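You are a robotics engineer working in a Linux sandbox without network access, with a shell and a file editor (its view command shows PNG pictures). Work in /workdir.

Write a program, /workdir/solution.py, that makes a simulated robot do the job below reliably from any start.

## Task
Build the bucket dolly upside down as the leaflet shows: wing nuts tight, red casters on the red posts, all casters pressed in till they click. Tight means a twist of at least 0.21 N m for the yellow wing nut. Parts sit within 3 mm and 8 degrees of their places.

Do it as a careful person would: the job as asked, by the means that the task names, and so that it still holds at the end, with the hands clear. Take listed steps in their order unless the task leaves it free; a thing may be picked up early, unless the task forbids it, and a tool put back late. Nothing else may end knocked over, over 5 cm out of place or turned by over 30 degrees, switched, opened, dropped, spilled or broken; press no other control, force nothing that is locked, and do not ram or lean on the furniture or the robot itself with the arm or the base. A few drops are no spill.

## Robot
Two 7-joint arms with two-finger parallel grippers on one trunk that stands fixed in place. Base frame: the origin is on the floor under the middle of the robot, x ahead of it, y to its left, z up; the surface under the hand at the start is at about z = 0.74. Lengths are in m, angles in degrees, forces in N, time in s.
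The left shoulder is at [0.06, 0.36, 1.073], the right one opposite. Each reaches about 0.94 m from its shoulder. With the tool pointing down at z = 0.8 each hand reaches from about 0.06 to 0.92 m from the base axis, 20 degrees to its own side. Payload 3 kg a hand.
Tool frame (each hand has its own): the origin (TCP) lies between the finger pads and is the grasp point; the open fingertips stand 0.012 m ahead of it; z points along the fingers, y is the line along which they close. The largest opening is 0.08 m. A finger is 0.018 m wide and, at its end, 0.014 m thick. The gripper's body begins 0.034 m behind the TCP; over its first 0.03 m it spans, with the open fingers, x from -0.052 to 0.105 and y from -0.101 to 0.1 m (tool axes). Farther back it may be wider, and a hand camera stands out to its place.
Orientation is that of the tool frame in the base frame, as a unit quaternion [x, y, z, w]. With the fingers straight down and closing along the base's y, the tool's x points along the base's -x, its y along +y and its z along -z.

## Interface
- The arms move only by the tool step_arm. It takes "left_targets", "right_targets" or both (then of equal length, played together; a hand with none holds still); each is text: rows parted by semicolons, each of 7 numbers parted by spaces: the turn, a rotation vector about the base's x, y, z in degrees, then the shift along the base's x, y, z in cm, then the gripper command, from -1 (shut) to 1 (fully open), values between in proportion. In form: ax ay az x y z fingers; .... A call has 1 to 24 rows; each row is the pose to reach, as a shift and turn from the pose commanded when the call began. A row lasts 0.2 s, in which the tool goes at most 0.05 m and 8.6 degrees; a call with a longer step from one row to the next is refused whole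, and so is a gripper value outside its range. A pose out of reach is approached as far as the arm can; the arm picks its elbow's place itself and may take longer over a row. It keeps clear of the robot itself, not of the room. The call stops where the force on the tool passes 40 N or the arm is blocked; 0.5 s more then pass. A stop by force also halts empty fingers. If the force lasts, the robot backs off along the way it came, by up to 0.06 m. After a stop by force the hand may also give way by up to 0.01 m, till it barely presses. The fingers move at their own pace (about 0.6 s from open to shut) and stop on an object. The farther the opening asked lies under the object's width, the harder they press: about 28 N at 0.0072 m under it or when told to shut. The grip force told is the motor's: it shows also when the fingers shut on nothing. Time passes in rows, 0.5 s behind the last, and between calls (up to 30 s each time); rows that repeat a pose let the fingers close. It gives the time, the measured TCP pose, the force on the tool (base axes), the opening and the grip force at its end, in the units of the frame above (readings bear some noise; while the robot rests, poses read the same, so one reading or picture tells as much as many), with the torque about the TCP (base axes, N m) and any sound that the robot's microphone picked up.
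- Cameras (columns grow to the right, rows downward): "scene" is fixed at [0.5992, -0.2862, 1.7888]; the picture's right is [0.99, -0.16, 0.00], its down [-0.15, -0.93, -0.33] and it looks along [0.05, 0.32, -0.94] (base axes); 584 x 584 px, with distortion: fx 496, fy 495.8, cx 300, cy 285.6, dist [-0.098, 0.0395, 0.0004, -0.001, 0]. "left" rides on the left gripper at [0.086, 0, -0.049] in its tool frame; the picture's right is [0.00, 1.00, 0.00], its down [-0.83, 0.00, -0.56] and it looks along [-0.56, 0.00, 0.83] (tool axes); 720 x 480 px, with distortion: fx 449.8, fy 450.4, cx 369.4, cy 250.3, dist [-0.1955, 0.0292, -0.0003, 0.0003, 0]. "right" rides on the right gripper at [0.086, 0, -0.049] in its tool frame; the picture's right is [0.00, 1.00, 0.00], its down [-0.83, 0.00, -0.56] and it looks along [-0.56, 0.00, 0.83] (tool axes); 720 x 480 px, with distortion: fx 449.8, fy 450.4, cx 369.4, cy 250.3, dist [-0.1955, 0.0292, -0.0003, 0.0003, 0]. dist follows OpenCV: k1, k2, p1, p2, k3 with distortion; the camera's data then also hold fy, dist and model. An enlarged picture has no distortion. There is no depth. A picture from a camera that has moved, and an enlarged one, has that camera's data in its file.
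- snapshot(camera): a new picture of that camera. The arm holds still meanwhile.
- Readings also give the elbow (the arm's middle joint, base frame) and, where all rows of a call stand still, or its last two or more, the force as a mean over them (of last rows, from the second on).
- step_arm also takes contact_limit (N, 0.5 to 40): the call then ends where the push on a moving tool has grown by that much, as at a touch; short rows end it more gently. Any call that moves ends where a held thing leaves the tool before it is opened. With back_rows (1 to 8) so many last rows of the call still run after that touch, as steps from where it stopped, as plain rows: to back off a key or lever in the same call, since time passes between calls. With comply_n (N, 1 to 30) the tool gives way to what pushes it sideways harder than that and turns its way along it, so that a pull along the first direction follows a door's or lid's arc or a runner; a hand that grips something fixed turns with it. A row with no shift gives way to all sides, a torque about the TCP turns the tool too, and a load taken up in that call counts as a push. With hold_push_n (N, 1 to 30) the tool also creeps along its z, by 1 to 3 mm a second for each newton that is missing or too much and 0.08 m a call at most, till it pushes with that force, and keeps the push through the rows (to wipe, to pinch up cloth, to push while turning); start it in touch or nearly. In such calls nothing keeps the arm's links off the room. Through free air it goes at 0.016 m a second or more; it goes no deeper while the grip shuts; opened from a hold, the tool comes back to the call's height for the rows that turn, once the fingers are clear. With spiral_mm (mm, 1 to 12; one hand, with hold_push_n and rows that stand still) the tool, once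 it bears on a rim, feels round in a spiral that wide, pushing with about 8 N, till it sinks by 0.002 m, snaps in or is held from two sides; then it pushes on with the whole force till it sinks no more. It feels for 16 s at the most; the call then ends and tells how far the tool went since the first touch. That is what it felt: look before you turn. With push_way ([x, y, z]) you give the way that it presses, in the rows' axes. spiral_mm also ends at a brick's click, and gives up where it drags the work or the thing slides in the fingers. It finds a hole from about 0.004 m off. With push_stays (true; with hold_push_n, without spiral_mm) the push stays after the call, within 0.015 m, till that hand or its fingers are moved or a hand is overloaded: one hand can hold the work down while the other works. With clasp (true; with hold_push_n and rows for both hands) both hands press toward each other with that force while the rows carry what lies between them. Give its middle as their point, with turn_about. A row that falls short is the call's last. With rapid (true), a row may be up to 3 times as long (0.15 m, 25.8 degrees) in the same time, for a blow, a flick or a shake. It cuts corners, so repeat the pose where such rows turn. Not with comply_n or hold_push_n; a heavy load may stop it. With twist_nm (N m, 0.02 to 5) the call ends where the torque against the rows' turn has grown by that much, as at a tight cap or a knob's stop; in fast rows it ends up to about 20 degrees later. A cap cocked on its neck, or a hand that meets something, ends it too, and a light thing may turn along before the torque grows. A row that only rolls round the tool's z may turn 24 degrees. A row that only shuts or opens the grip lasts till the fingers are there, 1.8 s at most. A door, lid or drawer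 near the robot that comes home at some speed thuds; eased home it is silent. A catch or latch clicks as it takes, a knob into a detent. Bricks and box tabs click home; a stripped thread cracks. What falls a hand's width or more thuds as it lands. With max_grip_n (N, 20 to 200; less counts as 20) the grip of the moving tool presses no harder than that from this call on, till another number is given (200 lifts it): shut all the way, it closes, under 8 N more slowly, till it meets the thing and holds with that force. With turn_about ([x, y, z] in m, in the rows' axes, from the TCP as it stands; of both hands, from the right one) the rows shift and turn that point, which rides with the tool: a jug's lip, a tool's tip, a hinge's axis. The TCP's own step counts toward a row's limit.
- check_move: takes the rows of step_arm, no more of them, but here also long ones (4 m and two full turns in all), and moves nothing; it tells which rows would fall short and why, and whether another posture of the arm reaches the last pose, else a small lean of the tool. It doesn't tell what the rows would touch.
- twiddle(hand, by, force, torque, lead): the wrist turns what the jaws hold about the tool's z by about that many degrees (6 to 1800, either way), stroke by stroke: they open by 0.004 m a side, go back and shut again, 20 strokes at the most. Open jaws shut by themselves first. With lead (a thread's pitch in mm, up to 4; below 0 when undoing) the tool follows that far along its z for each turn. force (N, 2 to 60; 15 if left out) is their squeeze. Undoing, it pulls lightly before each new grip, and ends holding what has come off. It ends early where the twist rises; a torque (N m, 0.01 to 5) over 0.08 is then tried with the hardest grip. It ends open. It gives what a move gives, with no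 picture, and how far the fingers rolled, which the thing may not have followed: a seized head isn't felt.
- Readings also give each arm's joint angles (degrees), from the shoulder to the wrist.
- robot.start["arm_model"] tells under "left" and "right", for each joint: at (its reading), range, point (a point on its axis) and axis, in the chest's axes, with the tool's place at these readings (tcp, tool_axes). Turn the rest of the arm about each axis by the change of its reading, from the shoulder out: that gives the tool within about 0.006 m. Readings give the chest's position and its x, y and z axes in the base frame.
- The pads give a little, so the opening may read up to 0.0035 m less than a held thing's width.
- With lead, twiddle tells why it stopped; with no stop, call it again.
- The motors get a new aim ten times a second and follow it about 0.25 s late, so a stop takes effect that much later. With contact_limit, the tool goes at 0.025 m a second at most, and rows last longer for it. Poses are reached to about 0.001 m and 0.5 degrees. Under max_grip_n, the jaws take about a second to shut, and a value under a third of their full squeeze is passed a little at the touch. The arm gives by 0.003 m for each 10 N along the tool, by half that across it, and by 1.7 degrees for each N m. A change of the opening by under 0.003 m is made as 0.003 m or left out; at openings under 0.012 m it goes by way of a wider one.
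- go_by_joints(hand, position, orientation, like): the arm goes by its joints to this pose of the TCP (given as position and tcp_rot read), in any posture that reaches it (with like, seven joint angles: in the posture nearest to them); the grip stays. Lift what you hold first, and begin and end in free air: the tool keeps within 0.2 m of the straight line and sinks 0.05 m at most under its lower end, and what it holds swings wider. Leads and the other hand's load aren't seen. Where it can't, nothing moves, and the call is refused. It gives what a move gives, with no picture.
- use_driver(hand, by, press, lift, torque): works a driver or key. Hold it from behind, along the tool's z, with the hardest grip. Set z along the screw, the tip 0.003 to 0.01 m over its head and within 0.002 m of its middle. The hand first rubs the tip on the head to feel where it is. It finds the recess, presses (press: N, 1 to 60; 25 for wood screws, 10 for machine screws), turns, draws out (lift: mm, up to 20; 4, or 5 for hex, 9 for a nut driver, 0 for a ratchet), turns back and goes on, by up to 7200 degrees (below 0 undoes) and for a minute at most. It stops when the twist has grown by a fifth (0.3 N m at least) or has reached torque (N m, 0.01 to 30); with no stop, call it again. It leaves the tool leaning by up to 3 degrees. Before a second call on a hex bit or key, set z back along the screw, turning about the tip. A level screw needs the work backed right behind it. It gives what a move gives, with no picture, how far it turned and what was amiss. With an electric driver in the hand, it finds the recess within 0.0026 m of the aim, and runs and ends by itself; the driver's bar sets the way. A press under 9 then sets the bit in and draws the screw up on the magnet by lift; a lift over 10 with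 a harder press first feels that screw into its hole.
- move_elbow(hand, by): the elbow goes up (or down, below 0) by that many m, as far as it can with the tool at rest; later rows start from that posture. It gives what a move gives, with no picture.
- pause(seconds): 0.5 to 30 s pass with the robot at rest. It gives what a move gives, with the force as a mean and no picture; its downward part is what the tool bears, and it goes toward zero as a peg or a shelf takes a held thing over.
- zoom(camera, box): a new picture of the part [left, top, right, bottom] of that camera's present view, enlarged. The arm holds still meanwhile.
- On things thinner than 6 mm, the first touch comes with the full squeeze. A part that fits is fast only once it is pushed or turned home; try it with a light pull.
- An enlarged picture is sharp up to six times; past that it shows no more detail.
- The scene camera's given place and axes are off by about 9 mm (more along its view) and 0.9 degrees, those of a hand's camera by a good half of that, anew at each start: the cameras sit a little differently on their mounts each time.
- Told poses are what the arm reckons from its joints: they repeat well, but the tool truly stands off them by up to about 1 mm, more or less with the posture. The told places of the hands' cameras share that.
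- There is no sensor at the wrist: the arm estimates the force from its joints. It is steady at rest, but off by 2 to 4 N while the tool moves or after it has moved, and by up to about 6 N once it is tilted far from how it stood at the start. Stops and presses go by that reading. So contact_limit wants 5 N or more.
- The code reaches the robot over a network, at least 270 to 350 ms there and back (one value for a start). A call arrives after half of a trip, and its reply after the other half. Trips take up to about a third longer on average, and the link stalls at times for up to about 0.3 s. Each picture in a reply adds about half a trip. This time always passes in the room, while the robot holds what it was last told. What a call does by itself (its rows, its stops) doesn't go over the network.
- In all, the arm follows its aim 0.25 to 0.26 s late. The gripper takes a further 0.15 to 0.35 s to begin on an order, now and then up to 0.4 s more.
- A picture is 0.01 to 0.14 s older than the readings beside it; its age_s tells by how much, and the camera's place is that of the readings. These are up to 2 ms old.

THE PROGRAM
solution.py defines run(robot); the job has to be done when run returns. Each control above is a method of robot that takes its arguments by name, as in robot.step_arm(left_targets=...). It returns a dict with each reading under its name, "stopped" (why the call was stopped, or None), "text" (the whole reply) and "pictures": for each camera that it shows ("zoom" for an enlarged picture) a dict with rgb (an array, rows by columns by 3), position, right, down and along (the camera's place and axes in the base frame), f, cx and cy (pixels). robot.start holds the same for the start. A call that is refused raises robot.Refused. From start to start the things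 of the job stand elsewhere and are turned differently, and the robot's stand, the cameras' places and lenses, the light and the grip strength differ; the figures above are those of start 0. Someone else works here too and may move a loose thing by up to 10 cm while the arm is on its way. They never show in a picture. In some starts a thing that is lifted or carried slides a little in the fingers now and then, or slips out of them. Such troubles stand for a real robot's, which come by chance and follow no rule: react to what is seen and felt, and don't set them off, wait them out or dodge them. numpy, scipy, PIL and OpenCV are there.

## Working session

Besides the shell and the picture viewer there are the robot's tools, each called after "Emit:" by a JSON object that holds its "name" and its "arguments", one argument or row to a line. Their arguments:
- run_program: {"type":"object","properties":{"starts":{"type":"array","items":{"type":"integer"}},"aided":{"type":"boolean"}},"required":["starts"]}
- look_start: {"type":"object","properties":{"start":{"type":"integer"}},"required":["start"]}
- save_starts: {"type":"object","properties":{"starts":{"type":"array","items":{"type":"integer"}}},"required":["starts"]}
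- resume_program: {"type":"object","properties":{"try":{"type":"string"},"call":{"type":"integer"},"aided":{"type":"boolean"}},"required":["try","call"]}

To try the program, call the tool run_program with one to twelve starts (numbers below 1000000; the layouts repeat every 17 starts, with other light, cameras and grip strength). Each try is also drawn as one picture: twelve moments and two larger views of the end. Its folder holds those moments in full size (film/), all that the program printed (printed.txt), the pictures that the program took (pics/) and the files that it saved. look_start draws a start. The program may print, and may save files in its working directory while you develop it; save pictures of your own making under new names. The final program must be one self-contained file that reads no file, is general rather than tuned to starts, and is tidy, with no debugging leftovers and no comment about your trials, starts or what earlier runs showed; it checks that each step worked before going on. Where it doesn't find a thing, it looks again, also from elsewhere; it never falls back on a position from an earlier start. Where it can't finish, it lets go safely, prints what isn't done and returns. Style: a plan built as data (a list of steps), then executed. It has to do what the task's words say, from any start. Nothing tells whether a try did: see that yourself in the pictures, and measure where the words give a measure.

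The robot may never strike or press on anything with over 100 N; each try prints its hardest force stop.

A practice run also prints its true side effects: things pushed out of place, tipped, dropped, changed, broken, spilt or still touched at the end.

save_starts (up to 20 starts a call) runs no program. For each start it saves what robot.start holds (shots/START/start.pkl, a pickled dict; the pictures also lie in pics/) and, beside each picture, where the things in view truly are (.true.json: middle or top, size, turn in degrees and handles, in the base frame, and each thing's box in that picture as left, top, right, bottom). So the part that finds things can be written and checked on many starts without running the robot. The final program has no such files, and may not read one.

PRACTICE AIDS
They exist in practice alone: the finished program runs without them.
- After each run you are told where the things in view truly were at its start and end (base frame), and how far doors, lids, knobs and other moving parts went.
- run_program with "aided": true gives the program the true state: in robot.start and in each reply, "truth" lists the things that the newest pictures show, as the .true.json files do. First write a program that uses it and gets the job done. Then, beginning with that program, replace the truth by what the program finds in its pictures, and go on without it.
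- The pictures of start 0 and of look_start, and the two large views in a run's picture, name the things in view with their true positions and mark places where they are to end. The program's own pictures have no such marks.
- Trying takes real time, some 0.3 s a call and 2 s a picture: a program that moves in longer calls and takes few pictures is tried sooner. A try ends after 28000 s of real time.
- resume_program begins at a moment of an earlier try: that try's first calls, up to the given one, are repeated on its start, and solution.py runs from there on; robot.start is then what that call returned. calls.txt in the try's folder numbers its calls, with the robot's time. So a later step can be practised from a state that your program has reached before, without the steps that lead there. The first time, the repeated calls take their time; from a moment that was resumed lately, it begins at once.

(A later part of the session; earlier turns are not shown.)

```bash
cd /workdir; cat src/c_*.py src/d_*.py
```

```text
# ---------------------------------------------------------------- the kit (sizes in mm; z is each part's axis)

DECK = 36 * MM
POST_TOP = 66 * MM
BRACE_ARM = 5.6 * MM
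WHEEL = np.array([13, 0, 36.2]) * MM
POSTS = [shift(*135 * MM * toward(90 + 72 * k)) for k in range(5)]
POST_COLOURS = ("blue", "blue", "red", "red", "blue")
STUDS = [shift(*58 * MM * toward(90 + 120 * k)) for k in range(3)]
PEGS = [shift(x * MM, y * MM) for x, y in ((-130, 50), (-130, 0), (-130, -50), (-80, 50), (-80, 0))]
CUPS = [shift(64 * MM * k, 8 * MM) for k in range(-2, 3)]


def base_shape():
    solids = [lathe([(116.4, 0), (116.4, 35.8)], "blue", sides=60)]
    for k, (at, colour) in enumerate(zip(POSTS, POST_COLOURS)):
        solids += [lathe([(16.8, 35.8), (16.8, 66)], colour, at, 24), bore(9.5, 64.9, colour, at),
                   lathe([(18.9, 28.6), (18.9, 35.8)], "blue", at, 20),
                   block((108, 135), (-18.9, 18.9), (28.6, 35.8), "blue", spin(Z, 90 + 72 * k)),
                   block((82, 119), (-2, 2), (35.8, 44), "blue", spin(Z, 90 + 72 * k))]
    solids += [lathe([(2.4, 35.8), (2.4, 54), (1.8, 54.6)], "grey", at, 12) for at in STUDS]
    return Shape(solids, 3)


def brace_shape():
    solids = [lathe([(18, 0), (18, 21), (16, 23)], "grey")]
    for k, at in enumerate(STUDS):
        solids += [block((8, 58), (-7.7, 7.7), (0, 5.6), "grey", spin(Z, 90 + 120 * k)),
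                   lathe([(11.6, 0), (11.6, 5.6)], "grey", at, 24), bore(3.7, 5.6, "grey", at)]
    return Shape(solids, 2)


def nut_shape():
    wing = [(6.5, 1.7), (10.9, 1.7), (15, 8.7), (15, 18.3), (9, 18.3), (6.5, 12.3)]
    solids = [lathe([(8, 0), (8, 12.2)], "yellow"), bore(3.35, 12.3, "yellow")]
    return Shape(solids + [prism(wing, -1.95, 1.95, "yellow", spin(Z, a) @ spin(X, 90)) for a in (0, 180)], 1)


def socket_shape():
    return Shape([lathe([(8.3, 0), (9, 0.8), (9, 25)], "white"), lathe([(13, 25), (13, 31.8)], "white"),
                  bore(5.5, 30.9, "white")], 1.3)


def caster_shape(colour):
    axle = shift(*WHEEL) @ spin(X, 90)
    plate = [(-12.8, 8.2), (15, 8.2), (21, 37.1), (17.1, 42.9), (8.9, 42.9), (5.2, 37.1)]
    return Shape([lathe([(21, -10), (25, -6), (25, 6), (21, 10)], colour, axle, 32),
                  lathe([(4.1, -28), (5, -26.5), (5, -1)], "grey", sides=14), lathe([(15, -1), (16, 0), (16, 8.2)], "grey"),
                  lathe([(3.6, -15), (3.6, 15)], "grey", axle, 10),
                  prism(plate, 11.6, 14, "grey", spin(X, 90)), prism(plate, -14, -11.6, "grey", spin(X, 90))], 2)


def tray_shape(long, wide, colour, fittings):
    walls = [block((2 - a, a - 2), (b - 2.3, b), (0, 12), colour, spin(Z, angle))
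             for angle, (a, b) in zip((0, 90, 180, 270), 2 * [(long / 2, wide / 2), (wide / 2, long / 2)])]
    floor = block((2.3 - long / 2, long / 2 - 2.3), (2.3 - wide / 2, wide / 2 - 2.3), (0, 4), colour)
    return Shape([floor] + walls + fittings, 4)


def socket_tray_shape():
    return tray_shape(319.5, 169.5, "grey", [lathe([(4, 4), (4, 15)], "grey", at, 12) for at in PEGS])


def caster_tray_shape():
    cups = [(lathe([(11.7, 4), (11.7, 34)], "teal", at, 20), bore(5.7, 34, "teal", at)) for at in CUPS]
    return tray_shape(319.5, 109.5, "teal", list(itertools.chain(*cups)))


SHAPES = {"base": base_shape(), "socket tray": socket_tray_shape(), "caster tray": caster_tray_shape(),
          "brace": brace_shape(), "nut": nut_shape(), "socket": socket_shape(),
          "red caster": caster_shape("red"), "grey caster": caster_shape("grey")}


@dataclass(eq=False)
class Seat:
    """A place that takes a part. The heights count from where the part ends."""
    name: str
    kind: str
    at: np.ndarray
    turns: tuple
    mouth: float
    rests_at: float
    let_go_at: float


ANY_TURN = tuple(range(0, 360, 15))
BRACE_SEATS = [Seat("the brace", "brace", shift(z=DECK), (0, 120, 240), 19 * MM, 0, 3 * MM)]
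NUT_SEATS = [Seat(f"wing nut {k + 1}", "nut", at @ shift(z=DECK + BRACE_ARM), ANY_TURN[:12], 13 * MM, 6.5 * MM, 7.5 * MM)
             for k, at in enumerate(STUDS)]
SOCKET_SEATS = [Seat(f"socket {k + 1}", "socket", at @ shift(z=42.3 * MM), (0,), 24 * MM, 0, 9 * MM)
                for k, at in enumerate(POSTS)]
CASTER_SEATS = [Seat(f"caster {k + 1}", "red caster" if colour == "red" else "grey caster", at @ shift(z=75 * MM),
                     ANY_TURN, 27 * MM, 1.5 * MM, 10 * MM) for k, (at, colour) in enumerate(zip(POSTS, POST_COLOURS))]
CUP_SEATS = [Seat("a cup", "", at @ shift(z=35 * MM), ANY_TURN, 27 * MM, 0, 10 * MM) for at in CUPS]
OPEN_FLOOR = Seat("a free spot", "", np.eye(4), (0,), 0, 0, 2 * MM)
LAST_RESORT = Seat("a free spot", "", np.eye(4), (0,), 15 * MM, 0, 20 * MM)
SEATS = BRACE_SEATS + NUT_SEATS + SOCKET_SEATS + CASTER_SEATS
BENEATH = dict(zip(NUT_SEATS + CASTER_SEATS, 3 * BRACE_SEATS + SOCKET_SEATS))

DOWN = np.diag([-1.0, 1.0, -1.0])
Grasp = namedtuple("Grasp", "at width cost")
Kind = namedtuple("Kind", "count rests tumbled set_down symmetries grasps spans")


def grasps(point, width, closings, pitches, back, cost=0.0, within=np.eye(4)):
    """Tool poses on a part: closing along its y turned by each closing, pitched about that line, from both sides."""
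    rotations = [turn(Z, closing + side) @ turn(Y, pitch) @ DOWN
                 for closing, side, pitch in itertools.product(closings, (0, 180), pitches)]
    return [Grasp(within @ pose(r, (np.array(point) - back * r[:, 2]) * MM), width * MM, cost) for r in rotations]


def span_of(point, width, closing):
    """A line across a part between two faces that the fingers can pinch."""
    return Grasp(pose(aligning(Y, closing), np.array(point) * MM), width * MM, 0.0)


def lying(tilts, rolls):
    """Ways to lie, each with the turn about the vertical after which it looks the same."""
    return [(turn(X, angle) @ turn(Z, roll), 360) for angle in tilts for roll in rolls]


def either_way(*angles):
    return sorted({sign * angle for angle in angles for sign in (-1, 1)})


def caster_kind(count):
    by_axle = grasps((9, 0, 33), 30, [0], either_way(0, 10, 20, 30, 45, 60, 75, 90, 105), 3)
    by_tread = [grasp for about in (-20, 0, 20, 40) for grasp in
                grasps((0, 0, 0), 50, [90], either_way(35, 40, 45, 50, 60, 75, 90, 105, 120, 135), 4,
                       0.3 + abs(about) / 60, shift(*WHEEL) @ spin(Y, about))]
    by_stem = grasps((0, 0, -13), 10, range(0, 180, 30), either_way(60, 75, 90, 105, 120, 135), 4, 1.5)
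    rests = lying([0], [0]) + lying((80, 96, 114), either_way(0, 25, 55, 90, 125, 155) + [180])
    spans = ([span_of((9, 0, 33), 30, Y)] + [span_of(WHEEL / MM + 17 * turn(Y, -angle) @ X, 20, Y) for angle in (0, 45, 90, 135)]
             + [span_of((13, y, 36.2), 50, turn(Y, angle) @ X) for y in (-4, 0, 4) for angle in range(-60, 61, 15)]
             + [span_of((13, y, 30.6), 61.2, Z) for y in (-4, 0, 4)]
             + [span_of((0, 0, z), width, toward(angle)) for z, width in ((4, 32), (-12, 10), (-21, 10)) for angle in ANY_TURN[:12:2]])
    set_down = [turn(X, 91), turn(X, -91), turn(Y, 59), turn(Y, -97.7)]
    return Kind(count, rests, lying((55, 140), range(0, 360, 45)), set_down, [0], by_axle + by_tread + by_stem, spans)


def nut_kind():
    pitches = either_way(0, 10, 20, 30, 45, 60, 75, 90, 110, 130, 150, 165) + [180]
    holds = [grasp for back in (8, 10, 12.5) for grasp in
             grasps((0, 0, 9), 16, [0], pitches, back, (back - 8) / 6) + grasps((0, 0, 12), 30, [90], pitches, back, back / 6)]
    spans = [span_of((0, 0, 8), 16, Y), span_of((0, 0, 14), 30, X)] + [span_of((x, 0, 14), 4, Y) for x in (-12, 12)]
    return Kind(3, [(np.eye(3), 180)], lying((45, 70, 90, 115, 140, 175), range(0, 180, 30)),
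                [np.eye(3), turn(X, 90)], [0, 180], holds, spans)


def socket_kind():
    pitches = either_way(0, 10, 20, 30, 40, 47, 60, 75, 90, 110, 130, 140, 160) + [180]
    by_flange = grasps((0, 0, 28), 26, [0], pitches, 7)
    by_body = grasps((0, 0, 10), 18, [0], [p for p in pitches if abs(p) >= 90], 7, 0.5)
    spans = ([span_of((0, 0, z), width, toward(angle)) for z, width in ((28.5, 26), (12, 18)) for angle in ANY_TURN[:12]]
             + [span_of(7 * toward(angle) + 16 * Z, 32, Z) for angle in ANY_TURN[::2]])
    return Kind(5, [(np.eye(3), 1)], lying((81, 100), [0]) + [(turn(X, 180), 1)], [np.eye(3), turn(X, 81)],
                ANY_TURN, by_flange + by_body, spans)


def brace_kind():
    by_hub = grasps((0, 0, 18), 36, range(0, 180, 15), either_way(0, 10, 20, 30, 40), 4)
    spans = ([span_of((0, 0, 15), 36, toward(angle)) for angle in ANY_TURN[:12]]
             + [span_of(38 * toward(angle + 90) + 3 * Z, 15.4, toward(angle)) for angle in (0, 120, 240)])
    return Kind(1, [(np.eye(3), 120)], lying((12,), range(0, 120, 30)), [np.eye(3)], [0], by_hub, spans)


KINDS = {"brace": brace_kind(), "socket": socket_kind(), "nut": nut_kind(),
         "red caster": caster_kind(2), "grey caster": caster_kind(3)}
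POST_GRASPS = [grasp for at in POSTS for grasp in grasps((0, 0, 58), 33.6, range(0, 180, 15), either_way(0, 12, 24), 3, 0, at)]
SKEWS = [(np.eye(4), 0)] + [(spin(unit(axis), sign * angle), angle / 12) for sign in (-1, 1)
                            for axis, angle in ((X, 15), (Z, 15), (Z, 35), (Z + X, 20), (Z - X, 20))]
PAD_SPOTS = [(x, z) for x in (-6, 0, 6) for z in (0, 4, 7.5, 10, 13.5, 17)]


@functools.cache
def makeshift_grasps(kind):
    """Less firm holds for a part that lies awkwardly: at the pads' edges, or askew so that closing turns the part.

    Gives the tool's poses on the part before and after closing, the widths before and after, and the costs."""
    points, columns = evenly(SHAPES[kind].points, 600), []
    sides = np.array([spin(Y, angle) for angle in range(0, 360, 10)])
    for span, (x, z) in itertools.product(KINDS[kind].spans, PAD_SPOTS):
        spot = shift(-x * MM, 0, -z * MM)
        square, usable = span.at @ sides @ spot, True
        for skew, cost in SKEWS:
            tools = span.at @ sides @ skew @ spot
            u, v, w = np.moveaxis((points - tools[:, None, :3, 3]) @ tools[:, :3, :3], 2, 0)
            between = (np.abs(u) < 10 * MM) & (w < 12.5 * MM)
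            low, high = np.where(between, v, 0).min(axis=1), np.where(between, v, 0).max(axis=1)
            if cost == 0:
                usable = ((high - low < span.width + MM) & (high - low > 0.94 * span.width * (z > 12))
                          & ~((np.abs(u) < 0.025) & (w < -0.03)).any(axis=1))
            tools[:, :3, 3] += (low + high)[:, None] / 2 * tools[:, :3, 1]
            keep = usable & (high - low < 0.073)
            for flip in (np.eye(4), spin(Z, 180)):
                columns.append((tools[keep] @ flip, square[keep] @ flip, np.maximum(high - low, span.width)[keep],
                                np.full(keep.sum(), span.width), np.full(keep.sum(), cost + 2 * (z / 10) ** 2 + abs(x) / 8)))
    return [np.concatenate(column) for column in zip(*columns)]

# ---------------------------------------------------------------- pictures

def soft(value, width):
    return np.clip(0.5 + value / (2 * width), 0, 1)


class View:
    """One picture with its camera. The mount is the camera's true place within its told one."""

    def __init__(self, picture, camera):
        self.camera = camera
        axes = Rotation.from_matrix(np.array([picture[k] for k in ("right", "down", "along")]).T).as_matrix()
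        self.told = pose(axes, picture["position"])
        self.f = np.array([picture["f"], picture.get("fy", picture["f"])])
        self.centre = np.array([picture["cx"], picture["cy"]]) - 0.5
        self.dist = np.array(picture.get("dist", np.zeros(5)), float)
        self.rgb = np.asarray(picture["rgb"])
        self.size = np.array(self.rgb.shape[1::-1])
        self.smooth = cv2.GaussianBlur(self.rgb.astype(np.float32), (0, 0), 0.8)
        r, g, b = np.log(self.smooth + 10).transpose(2, 0, 1)
        self.tint = np.dstack([r - g, b - g])
        self.blockers = []
        self._colours = None

    @property
    def place(self):
        return self.told @ self.camera.mount

    @property
    def eye(self):
        return self.place[:3, 3]

    def pixels_of_local(self, q):
        xy = q[..., :2] / np.maximum(q[..., 2:], 1e-3)
        x, y = xy[..., 0], xy[..., 1]
        r2 = np.minimum(x * x + y * y, 2.0)
        k1, k2, p1, p2, k3 = self.dist
        gain = 1 + r2 * (k1 + r2 * (k2 + r2 * k3))
        bent = np.stack([x * gain + 2 * p1 * x * y + p2 * (r2 + 2 * x * x),
                         y * gain + p1 * (r2 + 2 * y * y) + 2 * p2 * x * y], axis=-1)
        return bent * self.f + self.centre

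    def pixels(self, points):
        return self.pixels_of_local(apply(inverse(self.place), points))

    def rays(self, pixels):
        matrix = np.array([[self.f[0], 0, self.centre[0]], [0, self.f[1], self.centre[1]], [0, 0, 1]])
        xy = cv2.undistortPointsIter(np.asarray(pixels, float).reshape(-1, 1, 2), matrix, self.dist, None, None,
                                     (cv2.TERM_CRITERIA_COUNT, 30, 0)).reshape(-1, 2)
        return unit(np.c_[xy, np.ones(len(xy))]) @ self.place[:3, :3].T

    def on_level(self, pixels, height):
        rays = self.rays(pixels)
        return self.eye + rays * ((height - self.eye[2]) / np.minimum(rays[:, 2], -1e-3))[:, None]

    def inside(self, pixels, border=2):
        return np.all((pixels >= border) & (pixels <= self.size - 1 - border), axis=-1)

    def shows(self, points):
        """Which points no blocker hides."""
        free = np.ones(len(points), bool)
        for shape, at in self.blockers:
            free[free] = ~shape.hides(apply(inverse(at), points[free]), apply(inverse(at), self.eye), 1.5 * MM)
        return free

    def pixel_size(self, point):
        return length(point - self.eye) / self.f[0]

    @property
    def colours(self):
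        """For each pixel, how much it looks like each of COLOURS (0 to 1)."""
        if self._colours is None:
            warm, cool = (self.tint - np.float32(self.camera.cast)).transpose(2, 0, 1)
            neutral = soft(0.15 - np.abs(warm), 0.05) * soft(cool + 0.2, 0.06) * soft(0.2 - cool, 0.05)
            maps = dict(grey=neutral, white=neutral,
                        red=soft(warm - 0.52, 0.1) * soft(cool + 0.4, 0.1),
                        blue=soft(cool - 0.27, 0.08) * soft(-warm - 0.02, 0.1),
                        yellow=soft(-cool - 0.72, 0.12) * soft(0.42 - warm, 0.08),
                        teal=soft(-warm - 0.3, 0.1) * soft(0.18 - cool, 0.06))
            self._colours = np.dstack([maps[name] for name in COLOURS])
        return self._colours

    def balance(self, points, own_tint, trust):
        """Learns the camera's colour cast from points whose own tint is known."""
        pixels = self.pixels(points)
        pixels = pixels[self.inside(pixels) & self.shows(points)]
        if len(pixels) > 7:
            miss = np.median(nearest(self.tint, pixels), axis=0) - own_tint - self.camera.cast
            self.camera.cast = self.camera.cast + trust * miss.clip(-0.2, 0.2)
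            self._colours = None


def sample(image, pixels):
    """Bilinear values of an image at a (rows, columns, 2) array of pixels."""
    pixels = np.asarray(pixels, np.float32)
    return cv2.remap(image, pixels[..., 0], pixels[..., 1], cv2.INTER_LINEAR, borderMode=cv2.BORDER_REPLICATE)


def nearest(image, pixels):
    u = np.clip(np.rint(pixels[..., 0]), 0, image.shape[1] - 1).astype(int)
    v = np.clip(np.rint(pixels[..., 1]), 0, image.shape[0] - 1).astype(int)
    return image[v, u]
```

```bash
cd /workdir; cat src/e_*.py src/f_*.py
```

```text
# ---------------------------------------------------------------- fitting shapes to the edges in pictures

Edges = namedtuple("Edges", "view index normal found weight in_frame")


def find_edges(view, shape, at, reach):
    """Looks across each visible edge of the shape, within reach (m), for its match in the picture."""
    index, outward = shape.seen_edges(apply(inverse(at), view.eye))
    points = apply(at, shape.points[index])
    pixels = view.pixels(points)
    keep = view.inside(pixels, 3)
    in_frame = keep.sum()
    keep[keep] = view.shows(points[keep])
    if keep.sum() < 8:
        return None
    index, outward, points, pixels = index[keep], outward[keep], points[keep], pixels[keep]
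    step = view.pixels(points + 0.2 * MM * shape.along[index] @ at[:3, :3].T) - pixels
    along = unit(step)
    normal = np.c_[along[:, 1], -along[:, 0]]
    off = np.sum((view.pixels(points + 0.2 * MM * outward @ at[:3, :3].T) - pixels) * normal, axis=1)
    normal[off < 0] *= -1
    size = view.pixel_size(points.mean(axis=0))
    span = float(np.clip(reach / size, 1.6, 40))
    offsets = np.arange(-int(span) - 3, int(span) + 4)
    line = pixels[:, None] + offsets[None, :, None] * normal[:, None]
    profile = sum(sample(view.smooth, line + k * along[:, None]) for k in (-1.5, 0, 1.5)) / 3
    change = np.linalg.norm(profile[:, 2:] - profile[:, :-2], axis=2)
    strength = change / (0.5 * profile[:, 1:-1].mean(axis=2) + 60)
    peak = (change[:, 1:-1] >= change[:, :-2]) & (change[:, 1:-1] > change[:, 2:])
    middle = offsets[2:-2]
    own = nearest(view.colours, line[:, :-4])[np.arange(len(index)), :, shape.colour[index]]
    fitting = np.where(outward.any(axis=1)[:, None], 0.35 + 0.65 * own, 1.0)
    merit = peak * np.sqrt(strength[:, 1:-1]) * fitting * np.exp(-0.5 * (middle / (0.7 * span)) ** 2)
    row, best = np.arange(len(index)), merit.argmax(axis=1)
    before, top, after = (change[row, best + k] for k in range(3))
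    fine = np.clip(0.5 * (before - after) / np.minimum(before - 2 * top + after, -1e-6), -0.5, 0.5)
    weight = peak[row, best] * np.clip((strength[row, best + 1] - 0.03) / 0.12, 0, 1) * fitting[row, best]
    foreshortening = np.clip(np.linalg.norm(step, axis=1) * size / (0.2 * MM), 0, 1)
    return Edges(view, index, normal, pixels + (middle[best] + fine)[:, None] * normal,
                 np.c_[weight * foreshortening, foreshortening], in_frame)


def edge_misses(edges, points, at):
    """Pixels from each model edge to its match, and their slopes for moves of the thing and of the camera."""
    view = edges.view
    to_camera = inverse(view.place) @ at
    local = apply(to_camera, points)
    pixels = view.pixels_of_local(local)
    slope = np.stack([np.sum((view.pixels_of_local(local + 1e-5 * axis) - pixels) * edges.normal, axis=1)
                      for axis in np.eye(3)], axis=1) / 1e-5
    own = slope @ to_camera[:3, :3]
    return (np.sum((edges.found - pixels) * edges.normal, axis=1),
            np.c_[np.cross(points, own), own], -np.c_[np.cross(local, slope), slope])


def spread(turn_degrees, shift_mm):
    """How far a pose may be off, about and along each axis."""
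    return np.r_[np.radians(turn_degrees) * np.ones(3), np.asarray(shift_mm) * MM * np.ones(3)]


UPRIGHT = spread((0.02, 0.02, 60), 50)
FIXED = spread(0.005, 0.01)
ARM_ERROR = spread(0.06, 0.3)
MOUNT_ERROR = spread(0.8, 8)
COARSE = (6, 5, 4, 3, 2.5, 2, 1.5, 1.2, 1)
FINE = (2, 1.5, 1.2, 1, 0.8)


def fit(shape, at, views, reaches, doubt, axes=None, calibrate=None):
    """Moves the shape onto the edges in the views; with calibrate, that camera's mount is fitted too.

    The doubt holds for the shape's middle, in the given axes (else the base frame's)."""
    frame = expected = pose(axes, apply(at, shape.middle))
    within = inverse(frame) @ at
    points = apply(within, shape.points)
    prior = np.r_[doubt, MOUNT_ERROR] ** -2.0
    for reach in reaches:
        matches = [e for e in (find_edges(v, shape, frame @ within, reach * MM) for v in views) if e is not None]
        for _ in range(3):
            normal = np.diag(prior)
            pull = -prior * np.r_[six_of(inverse(expected) @ frame), six_of(calibrate.mount if calibrate else pose())]
            for edges in matches:
                miss, by_thing, by_camera = edge_misses(edges, points[edges.index], frame)
                scale = max(0.8, 0.35 * reach * MM / edges.view.pixel_size(frame[:3, 3]))
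                weight = edges.weight[:, 0] / (1 + (miss / scale) ** 2) ** 2 / (2 * scale) ** 2
                slopes = np.c_[by_thing, by_camera * (edges.view.camera is calibrate), by_camera]
                h, g = slopes.T @ (slopes * weight[:, None]), slopes.T @ (weight * miss)
                gain = h[:12, 12:] @ np.linalg.inv(h[12:, 12:] + np.diag(edges.view.camera.shake ** -2.0))
                normal += h[:12, :12] - gain @ h[12:, :12]
                pull += g[:12] - gain @ g[12:]
            step = np.linalg.solve(normal, pull)
            frame = frame @ small_motion(step[:6])
            if calibrate:
                calibrate.mount = calibrate.mount @ small_motion(step[6:])
    return frame @ within


def reconcile(shape, poses, views):
    """From a thing's pose as each view of one camera alone gives it, finds that camera's mount and the one true pose."""
    points, camera = evenly(shape.points, 30), views[0].camera
    pixels = np.array([view.pixels(apply(at, points)) for at, view in zip(poses, views)])

    def placed(values):
        camera.mount = small_motion(values[:6] * MOUNT_ERROR)
        return shift(*values[6:9] * MM) @ poses[0] @ spin(Z, values[9])

    def misses(values):
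        at = placed(values)
        return np.r_[(np.array([view.pixels(apply(at, points)) for view in views]) - pixels).ravel() / 3, values[:6]]

    return placed(optimize.least_squares(misses, np.zeros(10)).x)


def edge_tally(shape, at, view, tolerance=0.6):
    """How many of the shape's edge points the picture shows within the tolerance (mm), should show, and frames."""
    size = view.pixel_size(at[:3, 3])
    limit = max(0.9, tolerance * MM / size)
    edges = find_edges(view, shape, at, 2 * limit * size)
    if edges is None:
        return 0.0, 0.0, 0
    miss = edge_misses(edges, shape.points[edges.index], at)[0]
    met = np.minimum(2 * edges.weight[:, 0], edges.weight[:, 1]) * np.exp(-0.5 * (miss / limit) ** 2)
    return met.sum(), edges.weight[:, 1].sum(), edges.in_frame


def match_quality(shape, at, view, tolerance=0.6):
    met, due, framed = edge_tally(shape, at, view, tolerance)
    return met / max(due, 0.4 * framed) if max(due, 0.4 * framed) > 15 else 0.0


# ---------------------------------------------------------------- searching a picture for a shape

class Grid:
    """Square cells on a level, indexed by x and y."""

    def __init__(self, low, high, step):
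        self.low, self.step = np.array(low[:2], float), step
        self.size = tuple(np.ceil((np.array(high[:2]) - self.low) / step).astype(int) + 1)

    def cells(self, points):
        index = np.rint((points[..., :2] - self.low) / self.step).astype(int)
        return np.clip(index[..., 0], 0, self.size[0] - 1), np.clip(index[..., 1], 0, self.size[1] - 1)

    def points(self, height):
        x, y = np.meshgrid(*(self.low[k] + self.step * np.arange(self.size[k]) for k in (0, 1)), indexing="ij")
        return np.dstack([x, y, np.full(x.shape, height)])

    def disc(self, radius):
        return cv2.getStructuringElement(cv2.MORPH_ELLIPSE, (2 * int(round(radius / self.step)) + 1,) * 2)


TABLE = 0.74
ROOM = Grid((0.2, -0.95), (1.3, 0.95), 2 * MM)
SLANTS = 8


def edge_responses(picture):
    """For each of SLANTS directions, how well an edge that runs that way shows at or beside each cell."""
    slopes = [cv2.Sobel(picture, cv2.CV_32F, *order, scale=0.25) for order in ((0, 1), (1, 0))]
    strongest = np.argmax(slopes[0] ** 2 + slopes[1] ** 2, axis=2)[..., None]
    dx, dy = (np.take_along_axis(slope, strongest, axis=2)[..., 0] for slope in slopes)
    strength = np.clip((np.hypot(dx, dy) / (0.5 * picture.mean(axis=2) + 60) - 0.03) / 0.14, 0, 1)
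    across = np.arctan2(dy, dx)
    sharp = [np.float32(strength * np.sin(across - np.pi * k / SLANTS) ** 4) for k in range(SLANTS)]
    return np.array([0.5 * (s + cv2.dilate(s, np.ones((3, 3)))) for s in sharp])


def on_plane(points, eye, level):
    return eye + (points - eye) * ((level - eye[2]) / (points[..., 2:] - eye[2]))


def templates(shape, rotations, cores, eye, level, grid):
    """For the shape at each pose, which map to read at which cell beside its core's: edges, then faces."""
    lines = np.argmax(np.einsum("tij,ti->tj", rotations, eye - cores) @ SIGHT_LINES.T, axis=1)
    used, which = np.unique(lines, return_inverse=True)
    edge, along, face, colour = (np.array(column)[which] for column in zip(*(shape.sight(k) for k in used)))
    turned = rotations.transpose(0, 2, 1)
    edge, face = ((points - shape.core) @ turned + cores[:, None] for points in (edge, face))
    run = on_plane(edge + MM * along @ turned, eye, level) - on_plane(edge, eye, level)
    slant = np.rint(np.arctan2(run[..., 1], run[..., 0]) * SLANTS / np.pi).astype(int) % SLANTS
    centre = on_plane(cores[:1], eye, level)

    def flat_index(layer, points):
        offset = np.rint((on_plane(points, eye, level) - centre) / grid.step).astype(int)
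        return (layer * grid.size[0] + offset[..., 0]) * grid.size[1] + offset[..., 1]

    return flat_index(slant, edge), flat_index(SLANTS + colour, face)


def grouped(cells, side):
    """The cells' indices, square by square."""
    squares = (cells // max(side, 4)) @ (10000, 1)
    return [np.flatnonzero(squares == square) for square in np.unique(squares)]


def candidates(view, shape, rests, floor, centre, span, free, table, count):
    """The likeliest poses of the shape within span of the centre, resting on the floor in one of these ways.

    Its core must lie on a free cell of the room, and what shows beside the table counts for little."""
    step = float(np.clip(shape.radius / 25, MM, 4 * MM))
    rotations = np.array([turn(Z, yaw) @ rest for rest, period in rests
                          for yaw in np.arange(0, period, np.degrees(3 * step / shape.radius))])
    heights = floor - ((shape.corners - shape.core) @ rotations[:, 2].T).min(axis=0)
    level, border = float(np.median(heights)), 2.5 * shape.radius
    grid = Grid(centre - span - border, centre + span + border, step)
    points = grid.points(level)
    pixels = view.pixels(points)
    framed = view.inside(pixels) * (0.3 + 0.7 * table[ROOM.cells(on_plane(points, view.eye, TABLE))])
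    blur = max(0.4 * step / view.pixel_size(centre), 0.1)
    picture = sample(cv2.GaussianBlur(view.smooth, (0, 0), blur), pixels)
    maps = np.float32(np.vstack([edge_responses(picture), nearest(view.colours, pixels).transpose(2, 0, 1)]) * framed)
    window = (int(0.6 * shape.radius / step),) * 2
    likely = ((cv2.blur(maps[SLANTS + shape.solids[0].colour], window) > 0.3) & (free[ROOM.cells(points)] > 0)
              & (cv2.blur(maps[:SLANTS].max(axis=0), (2 * window[0],) * 2) > 0.06)
              & (np.abs(points - centre)[..., :2].max(axis=2) < span))
    cells = np.argwhere(likely)
    if len(rotations) > 400:
        cells = cells[cells.sum(axis=1) % 2 == 0]
    scored = []
    for patch in grouped(cells, 0.07 * length(view.eye - centre) / step):
        spots, flat = points[tuple(cells[patch].T)], cells[patch] @ (grid.size[1], 1)
        cores = on_plane(spots.mean(axis=0), view.eye, heights[:, None])
        edges, faces = (sum(maps.take(column[:, None] + flat, mode="clip") for column in index.T) / index.shape[1]
                        for index in templates(shape, rotations, cores, view.eye, level, grid))
        scores = edges * (0.2 + 0.8 * faces)
        for part in grouped(cells[patch], shape.radius / step):
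            for best in np.argsort(-scores[:, part].max(axis=1))[:20]:
                k = part[scores[best, part].argmax()]
                scored.append((scores[best, k], on_plane(spots[k], view.eye, heights[best]), rotations[best]))
    chosen = []
    for _, core, rotation in sorted(scored, key=lambda entry: -entry[0]):
        at = pose(rotation, core - rotation @ shape.core)
        near = [p for p in chosen if length(apply(p, shape.core) - core) < 0.4 * shape.radius]
        if len(near) < 4 and all(turn_between(p, at) > 25 for p in near):
            chosen.append(at)
        if len(chosen) == count:
            break
    return chosen


def sight_of(shape, at, view):
    return shape.sight(int(np.argmax(SIGHT_LINES @ (apply(inverse(at), view.eye) - shape.middle))))


def colour_match(shape, at, view):
    """How much the shape's faces have their own colours in the picture."""
    sight = sight_of(shape, at, view)
    points = apply(at, sight.face)
    pixels = view.pixels(points)
    keep = view.inside(pixels) & view.shows(points)
    return float(nearest(view.colours, pixels)[keep, sight.colour[keep]].mean()) if keep.sum() > 2 else 0.8


def likeness(shape, at, view):
    return match_quality(shape, at, view) * min(1.0, 0.3 + colour_match(shape, at, view))


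def fit_held(shape, expected, tool, view):
    """The pose of a part in the fingers, where it may have slid or turned from the expected one."""
    def weighed(start, reaches, doubt, bar=0.35, bonus=0.0):
        at = fit(shape, start, [view], reaches, doubt, tool[:3, :3])
        met, due, _ = edge_tally(shape, at, view)
        return met - bar * due + bonus - turn_between(at, expected) / 30, at

    def turned(at, axis, angle, drop=0.0):
        return weighed(shift(z=-drop) @ tool @ spin(axis, angle) @ inverse(tool) @ at, COARSE, spread((4, 5, 4), (6, 1, 6)))

    options = [weighed(expected, COARSE[3:], spread((1.5, 2.5, 1.5), (1.2, 0.5, 1.2)), 0.3, 1.5)]
    options += [turned(expected, Y, angle, drop) for angle in either_way(0, 10, 22, 38, 60) for drop in (0, 6 * MM)]
    for count in (4, 2, 1, 0):
        options.sort(key=lambda option: -option[0])
        if likeness(shape, options[0][1], view) > 0.8:
            break
        options += [turned(at, axis, angle) for _, at in options[:count] for axis in (X, Y, Z) for angle in (-9, 9)]
    return options[0][1]
```

```bash
cd /workdir; cat src/g_*.py
```

```text
# ---------------------------------------------------------------- the arms

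class Trouble(Exception):
    """Something went wrong that another attempt may mend."""


CAMERA_IN_TOOL = pose(np.array([Y, unit([-0.8273, 0, -0.5619]), unit([-0.5619, 0, 0.8273])]).T, (0.086, 0, -0.0488))
UPPER_ARM, FOREARM, FOREARM_KINK, WRIST_OFFSET, WRIST_TO_TOOL = 0.3266, 0.3928, np.radians(12.1), 0.088, 0.207
TWIST_MIDDLE, TWIST_RANGE = -45.0, 158.0
READY_JOINTS, PARKED_JOINTS = (0, 14, 0, 108, 0, 58, -45), (-25, -33, -23, 147, -14, 65, 11)
WIDEST = 0.08
ROW_SHIFT, ROW_TURN, ROW_ROLL, MOST_ROWS = 0.045, 8.0, 22.6, 21

FINGER = Shape([prism([(0, -34), (27, -34), (27, -24), (14, 12), (0, 12)], -9.5, 9.5, "grey", pose(np.array([Y, Z, X]).T))], 10)

Posture = namedtuple("Posture", "wrist forearm hinge slack bend twist")


def pointing(yaw, lean=(0.0, 0.0)):
    """The tool turned by yaw about the vertical, then leant by so many degrees toward x and y."""
    return turn((lean[1], -lean[0], 0), 1) @ turn(Z, yaw) @ DOWN


def yaw_and_lean(tool):
    z = tool[:3, 2]
    return heading(aligning(z, -Z) @ -tool[:3, 0]), unit(z[:2]) * angle_between(z, -Z)


def straight(start, goal, stride=ROW_SHIFT):
    """Poses a row apart that lead from start to goal."""
    count = int(np.ceil(max(length(goal[:3, 3] - start[:3, 3]) / stride, turn_between(start, goal) / ROW_TURN, 1)))
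    return [blend(start, goal, (k + 1) / count) for k in range(count)]


def near(a, b, distance, degrees):
    return length(a[:3, 3] - b[:3, 3]) < distance and turn_between(a, b) < degrees


class Camera:
    def __init__(self, name, shake):
        self.name, self.shake = name, shake
        self.mount, self.cast = np.eye(4), np.zeros(2)

    def take(self, robot, box=None):
        if box is None:
            return View(robot.snapshot(camera=self.name)["pictures"][self.name], self)
        return View(robot.zoom(camera=self.name, box=[int(v) for v in box])["pictures"]["zoom"], self)


class Arm:
    def __init__(self, robot, name):
        self.robot, self.name = robot, name
        self.side = 1 if name == "left" else -1
        self.shoulder = np.array([0.06, 0.36 * self.side, 1.073])
        self.parking = pose(pointing(50 * self.side), (0.3, 0.65 * self.side, 1.08))
        self.ready = pose(pointing(TWIST_MIDDLE * self.side), (0.68, 0.36 * self.side, 1.03))
        self.camera = Camera(name, ARM_ERROR)
        self.snaps, self.opening, self.fell_short = 0, WIDEST, False
        self.note(robot.start)

    def note(self, reply):
        self.pose = pose(Rotation.from_quat(reply[self.name + "_tcp_rot"]).as_matrix(), reply[self.name + "_position"])
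        self.measured = self.pose
        self.width = reply[self.name + "_width"]
        self.squeeze = reply[self.name + "_gripper_force"]
        self.force = np.array(reply[self.name + "_ft_force"])
        self.joints = np.array(reply[self.name + "_joint angles"])
        self.snaps += any(sound in str(reply.get("heard", "")) for sound in ("snap", "click"))

    def posture(self, tools, swivel=0.0):
        """With the elbow up or swivelled aside: the wrist's place and axes, the reach to spare, the wrist's bend and twist."""
        x, z = tools[..., :3, 0], tools[..., :3, 2]
        flange = tools[..., :3, 3] - WRIST_TO_TOOL * z
        forearm = unit(flange - self.shoulder)
        for _ in range(5):
            ahead = unit(forearm - np.sum(forearm * z, axis=-1, keepdims=True) * z)
            wrist = flange - WRIST_OFFSET * ahead
            span = np.linalg.norm(wrist - self.shoulder, axis=-1, keepdims=True)
            along = (wrist - self.shoulder) / span
            cosine = (FOREARM ** 2 + span ** 2 - UPPER_ARM ** 2) / (2 * FOREARM * span)
            dip = np.arccos(np.clip(cosine, -1, 1)) + FOREARM_KINK
            up = unit(Z - along[..., 2:] * along)
            if swivel:
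                up = np.cos(swivel) * up + np.sin(swivel) * np.cross(along, up)
            forearm = np.cos(dip) * along - np.sin(dip) * up
        bend = np.degrees(np.arcsin(np.clip(np.sum(forearm * ahead, axis=-1), -1, 1)))
        outward = np.sum(ahead * unit((flange - self.shoulder) * (1, 1, 0)), axis=-1)
        twist = self.side * np.degrees(np.arctan2(np.sum(np.cross(ahead, x) * z, axis=-1), -np.sum(ahead * x, axis=-1)))
        return Posture(wrist, forearm, np.cross(ahead, z), UPPER_ARM + FOREARM - span[..., 0],
                       np.where(outward > -0.2, bend, -bend), wrapped(twist - TWIST_MIDDLE))

    def reaches(self, tools, spare=0.0):
        posture = self.posture(tools)
        return ((posture.slack > (3 + spare) * MM) & (posture.bend > 10 + 2 * spare)
                & (np.abs(posture.twist) < TWIST_RANGE - 2 * spare))

    def inward(self, point):
        return unit((self.shoulder - point) * (1, 1, 0))

    def raised(self, tool, height):
        """The tool at that height or above, drawn in as far as the reach demands."""
        if height <= tool[2, 3]:
            return tool
        tool = shift(z=height - tool[2, 3]) @ tool
        return shift(*max(0.0, 1.2 * (4 * MM - self.posture(tool).slack)) * self.inward(tool[:3, 3])) @ tool

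    def fingers(self):
        """The fingers as shapes that hide things from the camera."""
        return [(FINGER, self.pose @ spin(Z, angle) @ shift(y=self.width / 2)) for angle in (0, 180)]

    @staticmethod
    def rows_text(steps):
        return "; ".join(" ".join(f"{v:.4f}" for v in (*rotation, *(100 * np.asarray(move)), 2 * opening / WIDEST - 1))
                         for rotation, move, opening in steps)

    def steps_to(self, poses):
        return [(Rotation.from_matrix(p[:3, :3] @ self.pose[:3, :3].T).as_rotvec(degrees=True),
                 p[:3, 3] - self.pose[:3, 3], self.opening) for p in poses]

    def play(self, steps, **options):
        """Runs rows of (turn, shift, opening); tells whether a limit that was asked for ended them."""
        rotation, move, opening = steps[-1]
        aim = pose(turn(rotation, 1) @ self.pose[:3, :3], self.pose[:3, 3] + move)
        reply = self.robot.step_arm(**{self.name + "_targets": self.rows_text(steps)}, **options)
        self.note(reply)
        self.opening = opening
        stopped = reply["stopped"] or ""
        if "out of reach" in reply["text"]:
            self.fell_short = True
            raise Trouble(f"the {self.name} arm fell short")
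        if stopped and not any(words in stopped for words in ("asked", "it sank")) and "twist_nm" not in options:
            raise Trouble(stopped)
        if not stopped and "hold_push_n" not in options and near(self.pose, aim, 2.5 * MM, 2):
            self.pose = aim
        return bool(stopped)

    def follow(self, poses):
        """Goes along the poses through free air, and makes sure that it got there."""
        for part in np.array_split(np.array(poses), int(np.ceil(len(poses) / MOST_ROWS))):
            rows = [row for a, b in zip([self.pose, *part], part) for row in ([b] if near(a, b, 0.0495, 8.5) else straight(a, b))]
            if len(rows) > MOST_ROWS + 3:
                self.follow(rows)
            else:
                self.play(self.steps_to(rows))
            if not near(self.pose, part[-1], 0.012, 5):
                self.fell_short = True
                raise Trouble(f"the {self.name} hand was held up")

    def home_in(self, goal):
        """Makes up for what the last move missed."""
        self.pose = self.measured
        if not near(self.pose, goal, 0.5 * MM, 0.5):
            self.go(goal)

    def go(self, goal, stride=ROW_SHIFT):
        if goal is not self.pose:
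            self.follow(straight(self.pose, goal, stride))

    def go_by_joints(self, goal, like=None):
        options = {} if like is None else {"like": [float(angle) for angle in like]}
        self.note(self.robot.go_by_joints(hand=self.name, position=goal[:3, 3].tolist(),
                                          orientation=Rotation.from_matrix(goal[:3, :3]).as_quat().tolist(), **options))

    def unfold(self):
        """Brings the arm into its usual posture; rows that start with the shoulder leaning back may flip it."""
        for _ in range(5):
            with contextlib.suppress(Trouble):
                self.go(self.raised(self.pose, TABLE + 0.26))
                break
        if self.pose[2, 3] < TABLE + 0.2:
            raise Trouble(f"the {self.name} hand doesn't get up")
        self.fell_short = False
        self.go_by_joints(self.ready, READY_JOINTS)

    def feel(self, goal, limit=8.0):
        """Goes to the goal until it meets something; tells how far short it stayed."""
        for _ in range(5):
            before = length(goal[:3, 3] - self.pose[:3, 3])
            if not self.play(self.steps_to(straight(self.pose, goal, max(0.005, before / MOST_ROWS))), contact_limit=limit):
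                return 0.0
            left = length(goal[:3, 3] - self.pose[:3, 3])
            if left < 1.2 * MM or before - left < 1.5 * MM:
                break
        return left

    def grip(self, opening):
        self.play([(np.zeros(3), np.zeros(3), float(np.clip(opening, 0, WIDEST)))])

    @staticmethod
    def roll_steps(start, end, opening, rise=(0.0, 0.0), rate=ROW_ROLL):
        """Rows that turn the upright tool from one angle and height to another."""
        shares = np.linspace(0, 1, int(np.ceil(abs(end - start) / rate + 1e-6)) + 1)[1:]
        return [((start + k * (end - start)) * Z, (rise[0] + k * (rise[1] - rise[0])) * Z, opening) for k in shares]

    def look(self):
        view = self.camera.take(self.robot)
        self.pose = view.told @ inverse(CAMERA_IN_TOOL)
        return view

    def facing(self, point, distance, yaw, lean=(0.0, 0.0)):
        """The tool pose at which the hand's camera looks at the point from that far."""
        rotation = pointing(yaw, lean)
        return pose(rotation, point - rotation @ (distance * CAMERA_IN_TOOL[:3, 2] + CAMERA_IN_TOOL[:3, 3]))

    def swings(self, start, goal):
        """Ways from start to goal for which the arm's joints suffice: direct or drawn in, either way round."""
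        (yaw, lean), (last_yaw, last_lean) = yaw_and_lean(start), yaw_and_lean(goal)
        short = wrapped(last_yaw - yaw)
        for swing, drawn_in in itertools.product((short, short - np.copysign(360, short)), (0, 0.03, 0.06, 0.15)):
            way = goal[:3, 3] - start[:3, 3]
            count = int(np.ceil(max((length(way) + 2 * drawn_in) / ROW_SHIFT,
                                    np.hypot(swing, length(last_lean - lean)) / ROW_TURN, 1)))
            poses = []
            for share in np.linspace(0, 1, count + 1):
                at, bulge = start[:3, 3] + share * way, np.sin(np.pi * share)
                at = at + drawn_in * bulge * self.inward(at)
                leaning = (lean + share * (last_lean - lean)) * (1 - bulge * min(drawn_in / 0.1, 1))
                poses.append(pose(pointing(yaw + share * swing, leaning), at))
            if count == 1 or self.reaches(np.array(poses[1:-1]), -2).all():
                yield np.array(poses)
```

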